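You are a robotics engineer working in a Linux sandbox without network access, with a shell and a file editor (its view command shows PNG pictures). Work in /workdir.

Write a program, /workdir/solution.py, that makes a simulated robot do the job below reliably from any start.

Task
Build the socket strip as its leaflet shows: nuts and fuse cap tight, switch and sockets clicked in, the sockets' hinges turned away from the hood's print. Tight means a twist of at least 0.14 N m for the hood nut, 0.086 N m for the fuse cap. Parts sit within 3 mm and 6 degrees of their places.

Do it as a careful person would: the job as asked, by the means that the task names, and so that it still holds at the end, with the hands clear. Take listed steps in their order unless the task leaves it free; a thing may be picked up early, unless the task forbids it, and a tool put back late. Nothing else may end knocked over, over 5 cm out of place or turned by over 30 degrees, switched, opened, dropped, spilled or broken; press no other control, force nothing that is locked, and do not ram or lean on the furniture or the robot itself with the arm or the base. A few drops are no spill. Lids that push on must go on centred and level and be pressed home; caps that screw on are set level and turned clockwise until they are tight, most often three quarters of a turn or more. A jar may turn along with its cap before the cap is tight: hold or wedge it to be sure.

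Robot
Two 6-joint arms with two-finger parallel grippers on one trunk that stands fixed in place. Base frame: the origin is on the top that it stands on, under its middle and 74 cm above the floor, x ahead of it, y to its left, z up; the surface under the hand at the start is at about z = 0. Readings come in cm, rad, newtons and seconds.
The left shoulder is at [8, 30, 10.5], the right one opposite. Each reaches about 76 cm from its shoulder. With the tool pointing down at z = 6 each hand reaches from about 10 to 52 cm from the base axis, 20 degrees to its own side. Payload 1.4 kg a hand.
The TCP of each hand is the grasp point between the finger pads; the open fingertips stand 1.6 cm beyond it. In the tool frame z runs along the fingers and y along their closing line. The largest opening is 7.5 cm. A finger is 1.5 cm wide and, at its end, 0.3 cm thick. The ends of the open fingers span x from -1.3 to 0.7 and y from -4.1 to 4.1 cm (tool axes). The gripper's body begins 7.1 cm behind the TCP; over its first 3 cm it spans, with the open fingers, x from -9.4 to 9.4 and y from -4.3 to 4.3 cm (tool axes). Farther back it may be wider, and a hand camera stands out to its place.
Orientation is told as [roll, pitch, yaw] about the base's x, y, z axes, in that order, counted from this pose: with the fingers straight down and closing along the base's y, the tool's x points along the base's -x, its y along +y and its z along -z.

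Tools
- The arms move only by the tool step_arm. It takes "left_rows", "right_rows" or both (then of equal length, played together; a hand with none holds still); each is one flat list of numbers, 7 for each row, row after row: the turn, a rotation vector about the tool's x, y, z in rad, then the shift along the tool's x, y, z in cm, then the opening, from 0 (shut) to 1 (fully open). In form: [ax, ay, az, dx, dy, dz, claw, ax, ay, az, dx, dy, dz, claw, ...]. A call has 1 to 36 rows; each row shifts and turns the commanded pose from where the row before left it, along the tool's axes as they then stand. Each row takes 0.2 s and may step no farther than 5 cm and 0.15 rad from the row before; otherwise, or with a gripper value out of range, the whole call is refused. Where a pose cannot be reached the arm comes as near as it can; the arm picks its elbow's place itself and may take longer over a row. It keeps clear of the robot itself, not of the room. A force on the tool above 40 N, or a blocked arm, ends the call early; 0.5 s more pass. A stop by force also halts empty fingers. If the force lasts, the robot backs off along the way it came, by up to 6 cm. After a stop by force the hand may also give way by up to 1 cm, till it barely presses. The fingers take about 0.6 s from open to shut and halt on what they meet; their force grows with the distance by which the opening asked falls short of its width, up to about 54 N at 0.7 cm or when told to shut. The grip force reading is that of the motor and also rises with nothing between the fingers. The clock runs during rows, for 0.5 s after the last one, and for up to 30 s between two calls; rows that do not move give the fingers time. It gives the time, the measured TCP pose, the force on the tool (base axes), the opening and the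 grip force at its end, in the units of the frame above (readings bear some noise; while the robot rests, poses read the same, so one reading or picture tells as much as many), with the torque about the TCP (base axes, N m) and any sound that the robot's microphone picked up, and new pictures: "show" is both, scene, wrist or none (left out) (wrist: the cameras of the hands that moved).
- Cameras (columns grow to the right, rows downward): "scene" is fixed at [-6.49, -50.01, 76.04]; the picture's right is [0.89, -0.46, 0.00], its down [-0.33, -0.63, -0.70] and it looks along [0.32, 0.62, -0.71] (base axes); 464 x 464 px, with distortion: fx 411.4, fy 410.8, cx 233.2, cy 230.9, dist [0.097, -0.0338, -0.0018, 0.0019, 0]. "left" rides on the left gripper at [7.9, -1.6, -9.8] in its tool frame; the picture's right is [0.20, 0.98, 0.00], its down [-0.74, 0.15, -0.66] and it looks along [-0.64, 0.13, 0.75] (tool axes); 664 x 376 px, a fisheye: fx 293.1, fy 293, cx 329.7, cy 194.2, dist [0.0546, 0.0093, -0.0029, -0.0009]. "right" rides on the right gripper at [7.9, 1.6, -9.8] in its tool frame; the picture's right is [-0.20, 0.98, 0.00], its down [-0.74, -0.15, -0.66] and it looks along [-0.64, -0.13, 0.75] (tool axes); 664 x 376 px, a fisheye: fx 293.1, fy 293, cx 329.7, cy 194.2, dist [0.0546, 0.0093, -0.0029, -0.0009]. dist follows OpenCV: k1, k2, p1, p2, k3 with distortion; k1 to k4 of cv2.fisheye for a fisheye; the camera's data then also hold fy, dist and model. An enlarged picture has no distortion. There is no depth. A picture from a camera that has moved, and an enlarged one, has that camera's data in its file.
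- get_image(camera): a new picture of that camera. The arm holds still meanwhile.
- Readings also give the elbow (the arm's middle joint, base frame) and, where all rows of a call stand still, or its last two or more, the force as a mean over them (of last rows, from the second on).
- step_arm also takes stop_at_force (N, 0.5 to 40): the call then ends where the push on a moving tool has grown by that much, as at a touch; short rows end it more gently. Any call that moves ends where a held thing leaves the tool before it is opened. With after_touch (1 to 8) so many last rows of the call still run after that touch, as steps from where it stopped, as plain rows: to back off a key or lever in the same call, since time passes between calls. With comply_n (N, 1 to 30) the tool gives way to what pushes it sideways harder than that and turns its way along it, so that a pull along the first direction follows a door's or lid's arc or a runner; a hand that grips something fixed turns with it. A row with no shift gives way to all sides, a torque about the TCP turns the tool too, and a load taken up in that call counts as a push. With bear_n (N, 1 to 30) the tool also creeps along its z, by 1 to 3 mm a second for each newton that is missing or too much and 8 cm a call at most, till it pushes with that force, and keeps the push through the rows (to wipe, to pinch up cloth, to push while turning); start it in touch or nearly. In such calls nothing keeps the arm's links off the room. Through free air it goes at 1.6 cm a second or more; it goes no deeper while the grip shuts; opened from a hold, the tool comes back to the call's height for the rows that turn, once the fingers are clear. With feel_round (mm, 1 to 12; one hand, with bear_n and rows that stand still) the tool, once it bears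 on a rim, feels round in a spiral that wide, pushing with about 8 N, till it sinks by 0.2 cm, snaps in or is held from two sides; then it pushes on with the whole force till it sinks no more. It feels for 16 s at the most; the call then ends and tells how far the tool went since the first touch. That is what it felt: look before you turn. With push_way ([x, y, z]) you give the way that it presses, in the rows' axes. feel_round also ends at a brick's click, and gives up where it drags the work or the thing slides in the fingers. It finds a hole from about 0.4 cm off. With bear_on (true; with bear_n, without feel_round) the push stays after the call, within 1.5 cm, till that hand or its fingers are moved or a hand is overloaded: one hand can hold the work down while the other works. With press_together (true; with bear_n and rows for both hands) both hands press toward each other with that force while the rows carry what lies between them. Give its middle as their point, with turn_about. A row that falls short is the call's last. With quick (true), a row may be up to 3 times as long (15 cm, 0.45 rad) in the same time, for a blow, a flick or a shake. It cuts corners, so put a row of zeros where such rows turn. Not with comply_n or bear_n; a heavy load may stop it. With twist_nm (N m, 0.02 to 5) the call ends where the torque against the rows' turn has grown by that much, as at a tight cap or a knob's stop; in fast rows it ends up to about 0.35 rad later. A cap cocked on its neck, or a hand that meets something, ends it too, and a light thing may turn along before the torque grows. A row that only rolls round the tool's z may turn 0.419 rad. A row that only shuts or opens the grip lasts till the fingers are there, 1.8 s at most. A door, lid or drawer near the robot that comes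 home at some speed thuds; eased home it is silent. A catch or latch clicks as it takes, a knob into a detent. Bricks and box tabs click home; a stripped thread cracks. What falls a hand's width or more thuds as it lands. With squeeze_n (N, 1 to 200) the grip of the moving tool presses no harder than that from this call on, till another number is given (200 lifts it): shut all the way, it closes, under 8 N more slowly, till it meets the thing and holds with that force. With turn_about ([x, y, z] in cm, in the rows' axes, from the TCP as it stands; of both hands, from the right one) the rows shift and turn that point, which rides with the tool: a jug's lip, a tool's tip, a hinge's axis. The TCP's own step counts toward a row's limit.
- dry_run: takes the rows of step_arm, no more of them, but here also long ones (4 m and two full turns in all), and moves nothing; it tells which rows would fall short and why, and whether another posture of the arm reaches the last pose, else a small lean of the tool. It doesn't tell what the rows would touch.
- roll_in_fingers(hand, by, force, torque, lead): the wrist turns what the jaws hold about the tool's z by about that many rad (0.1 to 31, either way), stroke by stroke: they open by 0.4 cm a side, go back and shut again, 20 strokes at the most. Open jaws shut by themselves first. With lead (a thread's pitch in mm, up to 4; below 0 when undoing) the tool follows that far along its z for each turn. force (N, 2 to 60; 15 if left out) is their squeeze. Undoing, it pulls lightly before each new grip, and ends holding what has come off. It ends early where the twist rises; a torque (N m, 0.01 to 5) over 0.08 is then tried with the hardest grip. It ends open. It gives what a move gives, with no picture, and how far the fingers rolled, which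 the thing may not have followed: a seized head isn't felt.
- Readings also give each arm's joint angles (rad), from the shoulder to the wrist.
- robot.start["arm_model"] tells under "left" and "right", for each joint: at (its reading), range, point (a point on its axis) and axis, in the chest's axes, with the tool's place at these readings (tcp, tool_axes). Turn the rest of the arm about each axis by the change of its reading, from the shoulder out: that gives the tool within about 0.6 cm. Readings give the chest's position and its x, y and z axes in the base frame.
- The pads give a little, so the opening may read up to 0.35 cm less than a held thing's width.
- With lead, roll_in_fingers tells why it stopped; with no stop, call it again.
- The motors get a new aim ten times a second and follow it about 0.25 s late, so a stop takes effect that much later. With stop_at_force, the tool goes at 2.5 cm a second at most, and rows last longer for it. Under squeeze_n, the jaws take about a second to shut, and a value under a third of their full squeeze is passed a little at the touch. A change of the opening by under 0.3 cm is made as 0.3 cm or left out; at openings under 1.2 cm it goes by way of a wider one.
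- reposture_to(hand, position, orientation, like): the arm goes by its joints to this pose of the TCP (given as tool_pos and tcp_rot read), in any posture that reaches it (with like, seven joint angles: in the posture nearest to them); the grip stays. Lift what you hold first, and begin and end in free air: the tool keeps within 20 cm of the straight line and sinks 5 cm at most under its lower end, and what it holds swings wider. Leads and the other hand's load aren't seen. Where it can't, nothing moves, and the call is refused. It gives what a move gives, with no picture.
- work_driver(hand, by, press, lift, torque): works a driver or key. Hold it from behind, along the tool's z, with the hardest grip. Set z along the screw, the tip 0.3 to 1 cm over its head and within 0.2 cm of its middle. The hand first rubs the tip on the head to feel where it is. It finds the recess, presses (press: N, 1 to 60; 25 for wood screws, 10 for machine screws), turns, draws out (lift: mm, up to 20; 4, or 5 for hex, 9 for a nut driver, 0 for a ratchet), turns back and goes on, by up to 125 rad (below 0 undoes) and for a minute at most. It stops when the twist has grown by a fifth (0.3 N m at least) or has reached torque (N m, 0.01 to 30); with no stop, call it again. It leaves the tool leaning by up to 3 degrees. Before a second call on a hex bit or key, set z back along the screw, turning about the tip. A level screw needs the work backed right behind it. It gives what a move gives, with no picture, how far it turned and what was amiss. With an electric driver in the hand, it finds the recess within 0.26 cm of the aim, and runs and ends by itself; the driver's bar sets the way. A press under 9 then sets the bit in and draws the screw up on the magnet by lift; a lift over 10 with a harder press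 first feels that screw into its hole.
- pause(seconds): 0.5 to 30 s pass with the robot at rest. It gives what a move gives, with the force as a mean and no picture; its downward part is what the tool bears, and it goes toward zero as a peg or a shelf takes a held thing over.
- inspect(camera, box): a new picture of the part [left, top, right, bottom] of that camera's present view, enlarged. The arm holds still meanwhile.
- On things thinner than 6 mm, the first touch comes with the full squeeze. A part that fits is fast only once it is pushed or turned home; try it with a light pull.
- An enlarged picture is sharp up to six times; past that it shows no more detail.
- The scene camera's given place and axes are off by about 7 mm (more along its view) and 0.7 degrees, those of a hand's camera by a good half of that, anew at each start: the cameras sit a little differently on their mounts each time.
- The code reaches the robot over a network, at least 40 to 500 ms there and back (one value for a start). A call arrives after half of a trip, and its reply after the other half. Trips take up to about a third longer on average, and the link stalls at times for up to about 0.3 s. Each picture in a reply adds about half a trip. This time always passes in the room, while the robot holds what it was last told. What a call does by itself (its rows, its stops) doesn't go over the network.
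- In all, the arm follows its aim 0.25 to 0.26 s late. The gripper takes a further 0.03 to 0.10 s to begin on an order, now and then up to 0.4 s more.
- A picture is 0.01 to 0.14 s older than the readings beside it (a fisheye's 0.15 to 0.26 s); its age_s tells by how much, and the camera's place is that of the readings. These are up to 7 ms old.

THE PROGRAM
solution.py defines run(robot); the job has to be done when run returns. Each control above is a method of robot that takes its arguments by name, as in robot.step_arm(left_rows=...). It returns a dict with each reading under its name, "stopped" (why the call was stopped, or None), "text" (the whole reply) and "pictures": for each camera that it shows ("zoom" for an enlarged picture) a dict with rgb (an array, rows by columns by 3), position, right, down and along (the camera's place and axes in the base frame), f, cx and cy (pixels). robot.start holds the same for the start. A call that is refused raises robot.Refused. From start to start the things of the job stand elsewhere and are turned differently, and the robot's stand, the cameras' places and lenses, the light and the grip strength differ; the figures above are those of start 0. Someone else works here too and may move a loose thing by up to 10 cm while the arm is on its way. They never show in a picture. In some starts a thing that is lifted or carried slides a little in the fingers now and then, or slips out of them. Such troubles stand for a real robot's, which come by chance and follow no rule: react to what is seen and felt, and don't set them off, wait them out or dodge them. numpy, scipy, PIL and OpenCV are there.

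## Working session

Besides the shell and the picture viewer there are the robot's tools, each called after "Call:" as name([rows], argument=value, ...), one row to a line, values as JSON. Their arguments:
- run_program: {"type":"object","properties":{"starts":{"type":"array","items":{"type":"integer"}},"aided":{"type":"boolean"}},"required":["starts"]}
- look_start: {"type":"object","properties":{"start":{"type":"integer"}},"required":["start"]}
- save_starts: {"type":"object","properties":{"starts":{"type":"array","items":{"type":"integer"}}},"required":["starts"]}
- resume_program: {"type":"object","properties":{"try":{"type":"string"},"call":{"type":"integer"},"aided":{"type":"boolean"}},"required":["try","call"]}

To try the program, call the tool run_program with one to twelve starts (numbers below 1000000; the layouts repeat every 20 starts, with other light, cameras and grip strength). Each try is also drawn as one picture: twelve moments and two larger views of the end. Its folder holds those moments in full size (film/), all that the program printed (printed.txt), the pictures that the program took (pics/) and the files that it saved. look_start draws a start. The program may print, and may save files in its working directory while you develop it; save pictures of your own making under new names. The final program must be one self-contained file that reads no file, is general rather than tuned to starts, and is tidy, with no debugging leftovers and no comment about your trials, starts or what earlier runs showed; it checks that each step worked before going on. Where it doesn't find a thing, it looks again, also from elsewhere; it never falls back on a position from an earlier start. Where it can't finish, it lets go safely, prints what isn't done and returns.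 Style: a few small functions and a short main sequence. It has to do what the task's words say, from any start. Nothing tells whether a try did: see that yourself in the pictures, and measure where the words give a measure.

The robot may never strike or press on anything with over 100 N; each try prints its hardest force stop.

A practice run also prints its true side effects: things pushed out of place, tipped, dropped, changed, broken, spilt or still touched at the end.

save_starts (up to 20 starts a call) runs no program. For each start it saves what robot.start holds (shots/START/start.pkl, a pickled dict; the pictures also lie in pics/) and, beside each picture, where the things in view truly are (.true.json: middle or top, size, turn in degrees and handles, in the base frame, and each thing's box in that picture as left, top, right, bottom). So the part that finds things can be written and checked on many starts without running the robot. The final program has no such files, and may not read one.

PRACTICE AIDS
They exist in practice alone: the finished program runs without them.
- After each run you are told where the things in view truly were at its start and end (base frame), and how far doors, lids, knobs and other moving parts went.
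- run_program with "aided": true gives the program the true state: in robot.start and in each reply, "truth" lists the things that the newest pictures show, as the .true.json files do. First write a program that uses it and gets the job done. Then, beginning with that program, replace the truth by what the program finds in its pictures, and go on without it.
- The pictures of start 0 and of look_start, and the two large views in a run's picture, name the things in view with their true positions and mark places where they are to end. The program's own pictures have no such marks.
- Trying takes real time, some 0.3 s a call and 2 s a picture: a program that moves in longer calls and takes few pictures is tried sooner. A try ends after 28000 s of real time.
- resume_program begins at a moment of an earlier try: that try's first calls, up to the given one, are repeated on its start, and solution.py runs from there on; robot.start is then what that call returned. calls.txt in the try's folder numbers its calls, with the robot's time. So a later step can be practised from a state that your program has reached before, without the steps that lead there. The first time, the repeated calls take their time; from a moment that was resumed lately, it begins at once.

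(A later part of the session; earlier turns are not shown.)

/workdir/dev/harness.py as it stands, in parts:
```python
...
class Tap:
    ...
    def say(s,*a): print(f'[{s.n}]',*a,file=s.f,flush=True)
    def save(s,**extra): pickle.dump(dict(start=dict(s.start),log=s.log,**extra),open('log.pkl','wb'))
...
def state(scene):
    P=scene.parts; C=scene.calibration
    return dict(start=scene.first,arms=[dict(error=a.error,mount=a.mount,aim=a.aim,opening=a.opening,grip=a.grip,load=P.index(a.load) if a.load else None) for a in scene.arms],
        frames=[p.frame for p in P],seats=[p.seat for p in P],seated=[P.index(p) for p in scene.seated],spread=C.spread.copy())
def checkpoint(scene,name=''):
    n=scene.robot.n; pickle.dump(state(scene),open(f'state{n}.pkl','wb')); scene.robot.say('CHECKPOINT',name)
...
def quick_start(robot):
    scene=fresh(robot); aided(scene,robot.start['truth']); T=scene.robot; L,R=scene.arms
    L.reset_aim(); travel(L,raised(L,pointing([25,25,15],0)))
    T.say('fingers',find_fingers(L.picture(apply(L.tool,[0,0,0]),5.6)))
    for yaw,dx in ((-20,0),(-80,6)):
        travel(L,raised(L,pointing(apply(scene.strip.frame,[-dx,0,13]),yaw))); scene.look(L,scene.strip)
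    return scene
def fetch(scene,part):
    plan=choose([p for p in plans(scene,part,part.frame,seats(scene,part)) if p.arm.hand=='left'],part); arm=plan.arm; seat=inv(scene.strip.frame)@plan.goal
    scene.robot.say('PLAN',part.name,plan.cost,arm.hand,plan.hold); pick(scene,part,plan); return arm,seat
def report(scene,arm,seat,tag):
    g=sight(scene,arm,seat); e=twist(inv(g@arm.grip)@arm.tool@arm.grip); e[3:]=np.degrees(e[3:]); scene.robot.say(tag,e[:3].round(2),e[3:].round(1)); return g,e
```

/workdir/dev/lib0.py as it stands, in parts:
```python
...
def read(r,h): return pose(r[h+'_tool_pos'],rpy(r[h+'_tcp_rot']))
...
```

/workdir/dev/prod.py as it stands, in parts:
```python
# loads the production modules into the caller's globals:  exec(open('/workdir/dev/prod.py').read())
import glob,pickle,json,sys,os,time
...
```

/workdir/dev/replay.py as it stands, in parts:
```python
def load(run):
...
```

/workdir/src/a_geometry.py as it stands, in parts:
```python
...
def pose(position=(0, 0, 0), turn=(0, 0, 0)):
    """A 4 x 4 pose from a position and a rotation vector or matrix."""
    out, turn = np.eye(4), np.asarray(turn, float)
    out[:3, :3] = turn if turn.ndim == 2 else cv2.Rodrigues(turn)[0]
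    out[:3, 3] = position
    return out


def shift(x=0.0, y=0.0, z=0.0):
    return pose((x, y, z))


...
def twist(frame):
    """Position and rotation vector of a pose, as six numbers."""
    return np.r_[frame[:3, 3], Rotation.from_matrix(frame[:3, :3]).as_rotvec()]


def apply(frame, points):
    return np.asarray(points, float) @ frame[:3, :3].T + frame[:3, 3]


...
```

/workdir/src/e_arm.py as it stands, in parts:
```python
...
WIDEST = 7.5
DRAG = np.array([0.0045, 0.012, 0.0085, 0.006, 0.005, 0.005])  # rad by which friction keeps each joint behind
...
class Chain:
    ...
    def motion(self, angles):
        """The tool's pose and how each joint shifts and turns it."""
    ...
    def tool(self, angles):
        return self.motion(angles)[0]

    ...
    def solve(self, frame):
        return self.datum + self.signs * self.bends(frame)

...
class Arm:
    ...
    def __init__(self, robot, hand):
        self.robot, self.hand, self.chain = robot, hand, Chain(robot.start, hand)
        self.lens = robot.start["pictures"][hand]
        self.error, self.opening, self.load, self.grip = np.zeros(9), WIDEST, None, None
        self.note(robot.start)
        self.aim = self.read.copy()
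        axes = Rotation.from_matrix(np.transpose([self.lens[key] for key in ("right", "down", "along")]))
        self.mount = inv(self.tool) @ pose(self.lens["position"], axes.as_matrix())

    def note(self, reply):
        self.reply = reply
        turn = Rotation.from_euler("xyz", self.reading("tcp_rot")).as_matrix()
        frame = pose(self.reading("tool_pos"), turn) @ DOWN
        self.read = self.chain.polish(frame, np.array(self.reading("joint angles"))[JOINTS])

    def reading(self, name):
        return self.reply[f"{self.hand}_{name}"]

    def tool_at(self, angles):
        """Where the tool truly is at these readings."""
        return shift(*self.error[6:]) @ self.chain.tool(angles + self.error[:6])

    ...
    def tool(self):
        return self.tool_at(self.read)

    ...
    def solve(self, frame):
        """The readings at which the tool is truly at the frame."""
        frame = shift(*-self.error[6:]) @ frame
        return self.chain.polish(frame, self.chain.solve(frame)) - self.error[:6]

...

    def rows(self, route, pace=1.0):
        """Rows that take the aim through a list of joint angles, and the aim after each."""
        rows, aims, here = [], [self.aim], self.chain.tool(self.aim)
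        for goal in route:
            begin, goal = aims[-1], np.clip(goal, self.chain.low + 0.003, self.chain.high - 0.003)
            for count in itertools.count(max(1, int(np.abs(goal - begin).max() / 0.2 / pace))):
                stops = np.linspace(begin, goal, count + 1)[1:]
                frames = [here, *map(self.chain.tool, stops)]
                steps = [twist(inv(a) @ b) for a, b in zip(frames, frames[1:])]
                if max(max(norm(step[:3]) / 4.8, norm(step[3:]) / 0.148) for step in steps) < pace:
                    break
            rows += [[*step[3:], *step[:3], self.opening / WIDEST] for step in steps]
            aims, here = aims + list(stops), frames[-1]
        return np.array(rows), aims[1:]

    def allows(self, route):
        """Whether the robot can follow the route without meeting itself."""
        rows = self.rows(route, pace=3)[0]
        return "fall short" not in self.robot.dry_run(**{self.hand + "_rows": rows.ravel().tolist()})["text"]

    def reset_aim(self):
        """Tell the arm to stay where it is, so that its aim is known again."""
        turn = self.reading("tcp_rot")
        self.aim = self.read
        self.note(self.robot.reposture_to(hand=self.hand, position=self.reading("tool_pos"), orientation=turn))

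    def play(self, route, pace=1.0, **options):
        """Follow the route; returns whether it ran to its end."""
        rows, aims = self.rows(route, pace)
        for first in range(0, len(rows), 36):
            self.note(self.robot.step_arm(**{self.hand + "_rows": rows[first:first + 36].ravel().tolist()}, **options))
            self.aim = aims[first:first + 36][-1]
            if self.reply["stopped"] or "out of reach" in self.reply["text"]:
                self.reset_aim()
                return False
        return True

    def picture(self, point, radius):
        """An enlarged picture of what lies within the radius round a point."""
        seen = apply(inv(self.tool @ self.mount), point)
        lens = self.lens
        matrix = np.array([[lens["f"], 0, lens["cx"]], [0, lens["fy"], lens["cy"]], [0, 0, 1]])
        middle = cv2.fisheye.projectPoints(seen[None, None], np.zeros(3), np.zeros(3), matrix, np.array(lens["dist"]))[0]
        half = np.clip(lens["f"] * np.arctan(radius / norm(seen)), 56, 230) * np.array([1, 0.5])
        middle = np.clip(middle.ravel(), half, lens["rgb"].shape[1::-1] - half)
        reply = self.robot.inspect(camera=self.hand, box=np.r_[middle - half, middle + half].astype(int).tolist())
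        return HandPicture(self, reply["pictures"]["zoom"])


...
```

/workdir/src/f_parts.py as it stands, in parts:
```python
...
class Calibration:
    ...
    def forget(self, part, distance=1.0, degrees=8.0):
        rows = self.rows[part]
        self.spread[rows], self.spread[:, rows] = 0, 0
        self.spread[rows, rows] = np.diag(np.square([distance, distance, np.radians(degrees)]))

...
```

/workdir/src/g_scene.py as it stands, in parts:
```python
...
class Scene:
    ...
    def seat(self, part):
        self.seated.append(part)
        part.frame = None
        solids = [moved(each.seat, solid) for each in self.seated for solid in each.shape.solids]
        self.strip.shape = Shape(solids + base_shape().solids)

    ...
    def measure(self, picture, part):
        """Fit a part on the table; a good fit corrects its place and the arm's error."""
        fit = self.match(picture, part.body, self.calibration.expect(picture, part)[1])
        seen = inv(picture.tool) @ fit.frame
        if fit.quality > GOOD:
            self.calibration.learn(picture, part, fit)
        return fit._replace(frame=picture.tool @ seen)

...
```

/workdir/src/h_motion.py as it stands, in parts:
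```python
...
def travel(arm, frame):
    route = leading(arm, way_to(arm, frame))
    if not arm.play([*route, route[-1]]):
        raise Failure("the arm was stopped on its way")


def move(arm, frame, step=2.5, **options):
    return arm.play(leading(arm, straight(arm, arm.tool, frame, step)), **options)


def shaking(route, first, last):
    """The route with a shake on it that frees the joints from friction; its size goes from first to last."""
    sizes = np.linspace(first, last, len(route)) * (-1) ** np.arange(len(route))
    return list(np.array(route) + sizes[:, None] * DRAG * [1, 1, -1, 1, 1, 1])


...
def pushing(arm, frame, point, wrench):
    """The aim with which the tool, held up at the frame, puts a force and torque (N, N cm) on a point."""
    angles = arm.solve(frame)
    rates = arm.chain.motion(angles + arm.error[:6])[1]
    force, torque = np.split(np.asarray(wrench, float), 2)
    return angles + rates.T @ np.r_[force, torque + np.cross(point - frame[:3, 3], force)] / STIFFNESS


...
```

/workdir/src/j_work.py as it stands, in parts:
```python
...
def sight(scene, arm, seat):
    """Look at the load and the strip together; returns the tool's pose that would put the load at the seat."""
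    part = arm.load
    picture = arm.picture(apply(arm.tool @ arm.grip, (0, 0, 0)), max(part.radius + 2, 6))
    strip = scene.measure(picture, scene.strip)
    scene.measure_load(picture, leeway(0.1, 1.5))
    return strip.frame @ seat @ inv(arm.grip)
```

```bash
cd /workdir
python3 - <<'EOF'
p='/workdir/src/e_arm.py'; s=open(p).read()
a=s.index('    def rows('); b=s.index('    def picture(')
s=s[:a]+'''    def rows(self, route, pace=1.0):
        """Rows, rounded as the robot takes them, through a list of joint angles, and the pose that they command."""
        rows, begin, command = [], self.aim, self.command
        for goal in np.clip(route, self.chain.low + 0.003, self.chain.high - 0.003):
            for count in itertools.count(max(1, int(np.abs(goal - begin).max() / 0.2 / pace))):
                frames = [self.chain.tool(angles) for angles in np.linspace(begin, goal, count + 1)]
                steps = [twist(inv(a) @ b) for a, b in zip(frames, frames[1:])]
                if max(max(norm(step[:3]) / 4.8, norm(step[3:]) / 0.148) for step in steps) < pace:
                    break
            for frame in frames[1:]:
                step = twist(inv(command) @ frame)
                way, turn = step[:3].round(2), step[3:].round(4)
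                rows.append([*turn, *way, self.opening / WIDEST])
                command = command @ pose(way, turn)
            begin = goal
        return np.array(rows), command

    def allows(self, route):
        """Whether the robot can follow the route without meeting itself."""
        rows = self.rows(route, pace=3)[0]
        return "fall short" not in self.robot.dry_run(**{self.hand + "_rows": rows.ravel().tolist()})["text"]

    def reset_aim(self):
        """Tell the arm to stay where it is, so that its aim is known again."""
        self.aim, self.command = self.read, self.chain.tool(self.read)
        self.note(self.robot.reposture_to(hand=self.hand, position=self.reading("tool_pos"),
                                          orientation=self.reading("tcp_rot")))

    def play(self, route, pace=1.0, **options):
        """Follow the route; returns whether it ran to its end."""
        rows, self.command = self.rows(route, pace)
        self.aim = np.clip(route[-1], self.chain.low + 0.003, self.chain.high - 0.003)
        for first in range(0, len(rows), 36):
            self.note(self.robot.step_arm(**{self.hand + "_rows": rows[first:first + 36].ravel().tolist()}, **options))
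            if self.reply["stopped"] or "out of reach" in self.reply["text"]:
                self.reset_aim()
                return False
        return True

'''+s[b:]
s=s.replace("        self.aim = self.read.copy()\n        axes","        self.aim, self.command = self.read, self.tool\n        axes")
open(p,'w').write(s)
p='/workdir/src/j_work.py'; s=open(p).read()
s=s.replace('''    strip = scene.measure(picture, scene.strip)
''','''    scene.calibration.forget(scene.strip, 0.2, 1)
    strip = scene.measure(picture, scene.strip)
''')
s+='''

SHOULDER = np.eye(6)[1]


def off_course(arm, mouth):
    """How far beside its place the load's foot would come down if the shoulder alone lowered it to the mouth."""
    fall = arm.chain.motion(arm.read)[1][2, 1]
    landing = arm.tool_at(arm.read + SHOULDER * (mouth[2, 3] - arm.tool[2, 3]) / fall)
    foot = [[x, 0, 0] for x in (arm.load.low[0], arm.load.high[0])]
    return np.abs((apply(landing @ arm.grip, foot) - apply(mouth @ arm.grip, foot)) @ (mouth @ arm.grip)[:3, :2]).max()


def align(scene, arm, seat, entry, tolerance=0.03, looks=6):
    sags = [np.zeros(6)]
    for look in range(looks):
        mouth = shift(z=entry) @ sight(scene, arm, seat)
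        scene.robot.say("off", off_course(arm, mouth).round(3))
        if look and off_course(arm, mouth) < tolerance * (1 + 0.25 * look):
            break
        hover = arm.solve(mouth) - 0.012 * SHOULDER
        for _ in range(3):
            aim = hover + np.mean(sags[-4:], axis=0)
            arm.play([*shaking([aim] * 12, 2, 0.6), aim])
            sags.append(aim - arm.read)
            if off_course(arm, mouth) < 1.3 * tolerance:
                break
    return mouth
'''
open(p,'w').write(s)
p='/workdir/dev/harness.py'; s=open(p).read()
s=s.replace("aim=a.aim,","aim=a.aim,command=a.command,")
open(p,'w').write(s)
EOF
cat > solution.py <<'EOF'
exec(open('/workdir/dev/prod.py').read()); exec(open('/workdir/dev/harness.py').read())
def run(robot):
    scene=quick_start(robot); T=scene.robot
    try:
        part=scene.kit[0]; arm,seat=fetch(scene,part); E=.58
        travel(arm,shift(z=1.5)@scene.strip.frame@seat@inv(arm.grip)); checkpoint(scene,'over')
        for trial in range(10):
            S=trial%2; n0=T.n
            mouth=align(scene,arm,seat,E,looks=5 if S==0 else 2); goal=shift(z=-E)@mouth; off=off_course(arm,mouth); P=apply(goal@arm.grip,[0,0,0]); ax=(goal@arm.grip)[:3,:3]; n0=T.n-n0
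            if S==0:
                q=arm.aim; arm.play([q+SHOULDER*d for d in np.linspace(.012,.012+.012+.012,5)]); z1=arm.tool[2,3]-goal[2,3]; x1=twist(inv(goal@arm.grip)@arm.tool@arm.grip)[:2]
            if S==1:
                sag=arm.aim-arm.read
                route=[arm.solve(shift(z=z)@mouth)+sag for z in np.linspace(.25,-.25,20)]
                arm.play(shaking(route,1.6,.9)+[route[-1]]); z1=arm.tool[2,3]-goal[2,3]; x1=twist(inv(goal@arm.grip)@arm.tool@arm.grip)[:2]
            q=pushing(arm,goal,P,[0,0,-2,0,0,0]); arm.play(shaking(np.linspace(arm.aim,q,8),1,1)+[q])
            dz=arm.tool[2,3]-goal[2,3]; b0=scene.strip.frame
            g,e=report(scene,arm,seat,'after'); 
            print(S,n0,'off %.2f z1 %.2f dz %.2f'%(off,z1,dz),x1.round(2),e[:3].round(2),e[3:].round(1),'base',(scene.strip.frame-b0)[:2,3].round(1),file=open('res.txt','a'))
            move(arm,shift(z=1.5)@g)
    except Failure as e: print('FAIL',e)
    finally: T.save()
EOF
```

```text
(no output)
```

Call:
run_program(starts=[0,6,8], aided=true)

```text
start 0: the program ran to its end; ended at 440 s after 177 calls; force stops 0; side effects: st brown is still touched; picture: runs/018_start0/film.png
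truly, at the start (base frame, cm): strip base middle [31.3, 8.7, 2.9], turned -88.0 degrees; brown bus bar middle [21.2, 31.3, 0.7], turned 8.0 degrees; green bus bar middle [26.9, 41.9, 0.7], turned 155.0 degrees; blue bus bar middle [12.4, -0.3, 0.7], turned -77.0 degrees; terminal block middle [38.3, 40.4, 0.8], turned 26.0 degrees; strip gland middle [19.3, -2.5, 1.2], turned -101.0 degrees; strip hood middle [40.9, 8.1, 1.9], turned -93.0 degrees; cartridge fuse middle [34.1, 32.5, 2.0], turned -70.0 degrees; hood nut middle [15.8, -17.5, 0.6], turned 98.0 degrees; hood nut middle [18.2, 16.7, 0.6], turned -29.0 degrees; snap-in socket middle [21.5, -16.2, 1.8], turned 88.0 degrees; snap-in socket middle [31.3, -14.9, 1.8], turned 122.0 degrees; snap-in socket middle [39.4, -18.5, 1.8], turned -104.0 degrees; rocker switch middle [40.7, 29.2, 1.4], turned -117.0 degrees; fuse cap middle [19.3, -8.6, 0.8], turned -79.0 degrees; rail nut middle [40.3, -30.5, 0.9], turned -90.0 degrees
truly, at the end (base frame, cm): strip base middle [33.0, 7.1, 2.9], turned -83.0 degrees; brown bus bar middle [31.7, 2.7, 2.3], turned -83.0 degrees; green bus bar middle [26.9, 41.9, 0.7], turned 155.0 degrees; blue bus bar middle [12.4, -0.3, 0.7], turned -77.0 degrees; terminal block middle [38.3, 40.4, 0.8], turned 26.0 degrees; strip gland middle [19.3, -2.5, 1.2], turned -101.0 degrees; strip hood middle [41.4, 8.1, 1.9], turned -91.0 degrees; cartridge fuse middle [34.1, 32.5, 2.0], turned -70.0 degrees; hood nut middle [15.8, -17.5, 0.6], turned 98.0 degrees; hood nut middle [18.2, 16.7, 0.6], turned -29.0 degrees; snap-in socket middle [21.5, -16.2, 1.8], turned 88.0 degrees; snap-in socket middle [31.3, -14.9, 1.8], turned 122.0 degrees; snap-in socket middle [39.4, -18.5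, 1.8], turned -104.0 degrees; rocker switch middle [40.7, 29.2, 1.4], turned -117.0 degrees; fuse cap middle [19.3, -8.6, 0.8], turned -79.0 degrees; rail nut middle [40.3, -30.5, 0.9], turned -90.0 degrees

start 6: the program ran to its end; ended at 360 s after 149 calls; force stops 0; side effects: st brown is still touched; picture: runs/018_start6/film.png
truly, at the start (base frame, cm): strip base middle [31.9, 11.2, 2.9], turned -87.0 degrees; brown bus bar middle [28.0, 37.7, 0.7], turned -1.0 degrees; green bus bar middle [39.0, 40.6, 0.7], turned 88.0 degrees; blue bus bar middle [29.3, 32.2, 0.7], turned 14.0 degrees; terminal block middle [15.5, 35.4, 0.8], turned -38.0 degrees; strip gland middle [21.9, 5.5, 1.2], turned -63.0 degrees; strip hood middle [44.0, 9.6, 1.9], turned -87.0 degrees; cartridge fuse middle [52.5, 27.8, 2.0], turned -108.0 degrees; hood nut middle [19.7, 11.4, 0.6], turned -116.0 degrees; hood nut middle [15.7, 7.1, 0.6], turned -82.0 degrees; snap-in socket middle [23.2, -12.1, 1.8], turned 94.0 degrees; snap-in socket middle [14.9, -15.2, 1.8], turned 106.0 degrees; snap-in socket middle [39.4, -12.9, 1.8], turned 83.0 degrees; rocker switch middle [21.2, 24.5, 1.4], turned -131.0 degrees; fuse cap middle [21.0, -3.8, 0.8], turned 26.0 degrees; rail nut middle [40.3, -30.5, 0.9], turned -90.0 degrees
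truly, at the end (base frame, cm): strip base middle [31.4, 11.2, 2.9], turned -88.0 degrees; brown bus bar middle [29.6, 6.9, 2.5], turned -88.0 degrees; green bus bar middle [39.0, 40.6, 0.7], turned 88.0 degrees; blue bus bar middle [29.3, 32.2, 0.7], turned 14.0 degrees; terminal block middle [15.5, 35.4, 0.8], turned -38.0 degrees; strip gland middle [21.9, 5.5, 1.2], turned -63.0 degrees; strip hood middle [44.0, 9.6, 1.9], turned -87.0 degrees; cartridge fuse middle [52.5, 27.8, 2.0], turned -108.0 degrees; hood nut middle [19.7, 11.4, 0.6], turned -116.0 degrees; hood nut middle [15.7, 7.1, 0.6], turned -82.0 degrees; snap-in socket middle [23.2, -12.1, 1.8], turned 94.0 degrees; snap-in socket middle [14.9, -15.2, 1.8], turned 106.0 degrees; snap-in socket middle [39.4, -12.9, 1.8], turned 83.0 degrees; rocker switch middle [21.2, 24.5, 1.4], turned -131.0 degrees; fuse cap middle [21.0, -3.8, 0.8], turned 26.0 degrees; rail nut middle [40.3, -30.5, 0.9], turned -90.0 degrees

start 8: the program ran to its end; ended at 216 s after 114 calls; force stops 0; side effects: st brown is still touched; picture: runs/018_start8/film.png
truly, at the start (base frame, cm): strip base middle [32.8, 29.9, 2.9], turned -90.0 degrees; brown bus bar middle [31.9, 55.6, 0.7], turned 8.0 degrees; green bus bar middle [28.8, 59.5, 0.7], turned 0.0 degrees; blue bus bar middle [23.1, 50.9, 0.7], turned -5.0 degrees; terminal block middle [13.6, 41.9, 0.8], turned 116.0 degrees; strip gland middle [15.5, 26.2, 1.2], turned 17.0 degrees; strip hood middle [47.6, 30.7, 1.9], turned -90.0 degrees; cartridge fuse middle [44.1, 53.2, 2.0], turned -88.0 degrees; hood nut middle [17.5, -0.6, 0.6], turned -118.0 degrees; hood nut middle [45.6, 4.2, 0.6], turned 142.0 degrees; snap-in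 socket middle [12.7, 8.0, 1.8], turned -140.0 degrees; snap-in socket middle [37.7, 7.0, 1.8], turned -174.0 degrees; snap-in socket middle [21.9, 14.8, 1.8], turned 84.0 degrees; rocker switch middle [37.6, 63.5, 1.4], turned -108.0 degrees; fuse cap middle [17.7, 32.1, 0.8], turned 5.0 degrees; breaker box cover middle [45.2, -34.0, 3.8], turned -90.0 degrees
truly, at the end (base frame, cm): strip base middle [32.6, 29.9, 2.9], turned -90.0 degrees; brown bus bar middle [30.6, 25.8, 2.4], turned -90.0 degrees; green bus bar middle [28.8, 59.5, 0.7], turned 0.0 degrees; blue bus bar middle [23.1, 50.9, 0.7], turned -5.0 degrees; terminal block middle [13.6, 41.9, 0.8], turned 116.0 degrees; strip gland middle [15.5, 26.2, 1.2], turned 17.0 degrees; strip hood middle [47.6, 30.7, 1.9], turned -90.0 degrees; cartridge fuse middle [44.1, 53.2, 2.0], turned -88.0 degrees; hood nut middle [17.5, -0.6, 0.6], turned -118.0 degrees; hood nut middle [45.6, 4.2, 0.6], turned 142.0 degrees; snap-in socket middle [12.7, 8.0, 1.8], turned -140.0 degrees; snap-in socket middle [37.7, 7.0, 1.8], turned -174.0 degrees; snap-in socket middle [21.9, 14.8, 1.8], turned 84.0 degrees; rocker switch middle [37.6, 63.5, 1.4], turned -108.0 degrees; fuse cap middle [17.7, 32.1, 0.8], turned 5.0 degrees; breaker box cover middle [45.2, -34.0, 3.8], turned -90.0 degrees
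```

```bash
cd /workdir; for s in 0 6 8; do echo == $s; sort -s -k1,1 runs/018_start$s/res.txt; grep ' off ' runs/018_start$s/trace.txt | awk '{printf "%s ",$3}'; echo; done
```

```text
== 0
0 19 off 0.09 z1 1.16 dz 1.19 [0.17 0.03] [-0.08 -0.29  1.27] [-3.5 -0.8 -0.4] base [ 0.2 -0.3]
0 20 off 0.09 z1 0.91 dz 0.92 [0.05 0.05] [0.05 0.09 0.92] [ 0.6 -1.   0. ] base [ 0.  -0.1]
0 17 off 0.04 z1 0.88 dz 0.80 [0.07 0.06] [ 0.13 -0.01  0.86] [-2.4 -0.1 -0.1] base [-0.  -0.1]
0 14 off 0.03 z1 0.62 dz 0.53 [0.03 0.02] [0.05 0.05 0.57] [ 0.4 -0.3 -0.2] base [ 0.  -0.1]
0 16 off 0.03 z1 0.92 dz 0.81 [0.14 0.09] [ 0.11 -0.    0.85] [-3.2 -0.1 -0.1] base [ 0.  -0.1]
1 8 off 0.05 z1 1.09 dz 0.94 [0.13 0.07] [0.16 0.17 0.9 ] [ 5.3 -1.  -0.1] base [ 0. -0.]
1 8 off 0.11 z1 0.79 dz 0.66 [0.16 0.11] [0.18 0.22 0.68] [ 4.9 -1.1  0.2] base [ 0.  -0.1]
1 4 off 0.03 z1 0.64 dz 0.39 [0.11 0.08] [-0.06  0.08  0.53] [ 0.2 -0.5 -0.2] base [ 0.  -0.1]
1 6 off 0.12 z1 0.78 dz 0.67 [ 0.05 -0.03] [-0.03  0.03  0.79] [-0.2 -1.1 -0.2] base [-0.  -0.1]
1 8 off 0.09 z1 0.73 dz 0.61 [0.12 0.06] [0.1  0.17 0.7 ] [ 0.4 -1.1  0.1] base [-0.  -0.1]
1.175 0.906 0.762 0.573 0.228 0.278 0.065 0.228 0.08 0.197 0.293 0.254 0.378 0.238 0.37 0.113 0.152 0.068 0.079 0.327 0.21 0.19 0.27 0.151 0.059 0.032 0.167 0.058 0.198 0.277 0.191 0.064 0.031 0.24 0.218 
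== 6
0 10 off 0.01 z1 0.24 dz 0.22 [-0.07 -0.06] [-0.07 -0.    0.28] [ 0.1  0.9 -0. ] base [ 0. -0.]
0 16 off 0.02 z1 0.50 dz 0.36 [-0.04 -0.06] [ 0.02 -0.05  0.48] [-0.1 -0.9 -0.2] base [ 0.1 -0. ]
0 9 off 0.03 z1 0.52 dz 0.24 [-0.    0.01] [-0.04 -0.    0.26] [-0.1  1.1 -0. ] base [ 0.  -0.1]
0 17 off 0.10 z1 0.63 dz 0.56 [0.15 0.15] [0.2  0.12 0.54] [ 1.3 -0.4 -0.1] base [ 0. -0.]
0 7 off 0.01 z1 0.46 dz 0.22 [-0.1   0.04] [-0.03  0.01  0.27] [0.4 0.8 0. ] base [-0.  -0.1]
1 8 off 0.04 z1 0.71 dz 0.53 [0.09 0.07] [0.11 0.19 0.54] [ 0.3 -1.8 -0.1] base [-0.  -0.1]
1 6 off 0.04 z1 0.58 dz 0.32 [0.13 0.09] [0.15 0.09 0.39] [ 4.  -1.7  0. ] base [0.1 0. ]
1 8 off 0.04 z1 0.53 dz 0.46 [0.13 0.03] [0.09 0.11 0.54] [ 0.5 -1.1 -0.1] base [-0.  -0.1]
1 8 off 0.04 z1 0.63 dz -0.04 [0.08 0.1 ] [ 0.06  0.05 -0.06] [ 0.1 -0.2 -0.1] base [-0.  -0.1]
1 4 off 0.00 z1 0.61 dz 0.43 [0.1 0.2] [0.06 0.2  0.48] [ 0.5 -1.1  0.2] base [-0.  -0.1]
0.372 0.098 0.168 0.015 0.328 0.115 0.27 0.114 0.145 0.14 0.07 0.3 0.104 0.17 0.152 0.03 0.224 0.075 0.214 0.063 0.172 0.123 0.125 0.279 0.103 0.265 0.16 0.01 0.195 0.005 
== 8
0 7 off 0.03 z1 0.42 dz 0.31 [-0.02 -0.13] [0.01 0.   0.38] [0.5 0.7 0.3] base [-0. -0.]
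0 5 off 0.03 z1 0.57 dz 0.56 [ 0. -0.] [0.01 0.   0.61] [ 0.1 -0.7 -0. ] base [ 0.1 -0. ]
0 6 off 0.02 z1 0.52 dz 0.49 [ 0.03 -0.02] [-0.    0.01  0.6 ] [ 0.2 -0.4  0.1] base [ 0.1 -0.1]
0 8 off 0.04 z1 0.44 dz 0.42 [-0.04 -0.04] [-0.02 -0.05  0.52] [ 0.1  0.2 -0. ] base [ 0.1 -0. ]
0 6 off 0.02 z1 0.54 dz 0.50 [-0.03 -0.06] [-0.02  0.    0.55] [0.4 0.2 0.1] base [ 0.  -0.1]
1 3 off 0.03 z1 0.71 dz 0.55 [0.02 0.06] [0.   0.01 0.63] [ 0.5 -0.8  0.1] base [ 0.1 -0. ]
1 5 off 0.03 z1 0.65 dz 0.36 [0.04 0.06] [0.07 0.03 0.38] [ 0.2 -1.8 -0.1] base [ 0. -0.]
1 5 off 0.02 z1 0.68 dz 0.38 [0.05 0.07] [0.05 0.03 0.37] [ 0.5 -1.2 -0. ] base [ 0. -0.]
1 7 off 0.03 z1 0.56 dz 0.42 [-0.02  0.04] [-0.02  0.01  0.56] [ 0.5 -0.1 -0. ] base [0. 0.]
1 7 off 0.11 z1 0.63 dz 0.55 [ 0.06 -0.02] [-0.05 -0.03  0.57] [ 0.7 -0.1  0.2] base [ 0.1 -0.1]
0.217 0.176 0.029 0.254 0.035 0.403 0.055 0.029 0.371 0.045 0.232 0.115 0.022 0.429 0.08 0.164 0.085 0.04 0.485 0.073 0.403 0.04 0.021 0.474 0.048 
```

```bash
cd /workdir && ls && wc -l src/*.py dev/*.py
```

```text
dev
pics
runs
shots
solution.py
src
start0
   47 src/a_geometry.py
   87 src/b_solids.py
  104 src/c_shapes.py
  163 src/d_vision.py
  179 src/e_arm.py
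   98 src/f_parts.py
   66 src/g_scene.py
   84 src/h_motion.py
   63 src/i_plan.py
   71 src/j_work.py
   34 dev/armfit.py
   62 dev/env.py
   71 dev/harness.py
   95 dev/lib0.py
   81 dev/models.py
   14 dev/mont.py
   30 dev/prod.py
   19 dev/rect.py
   10 dev/replay.py
 1378 total
```

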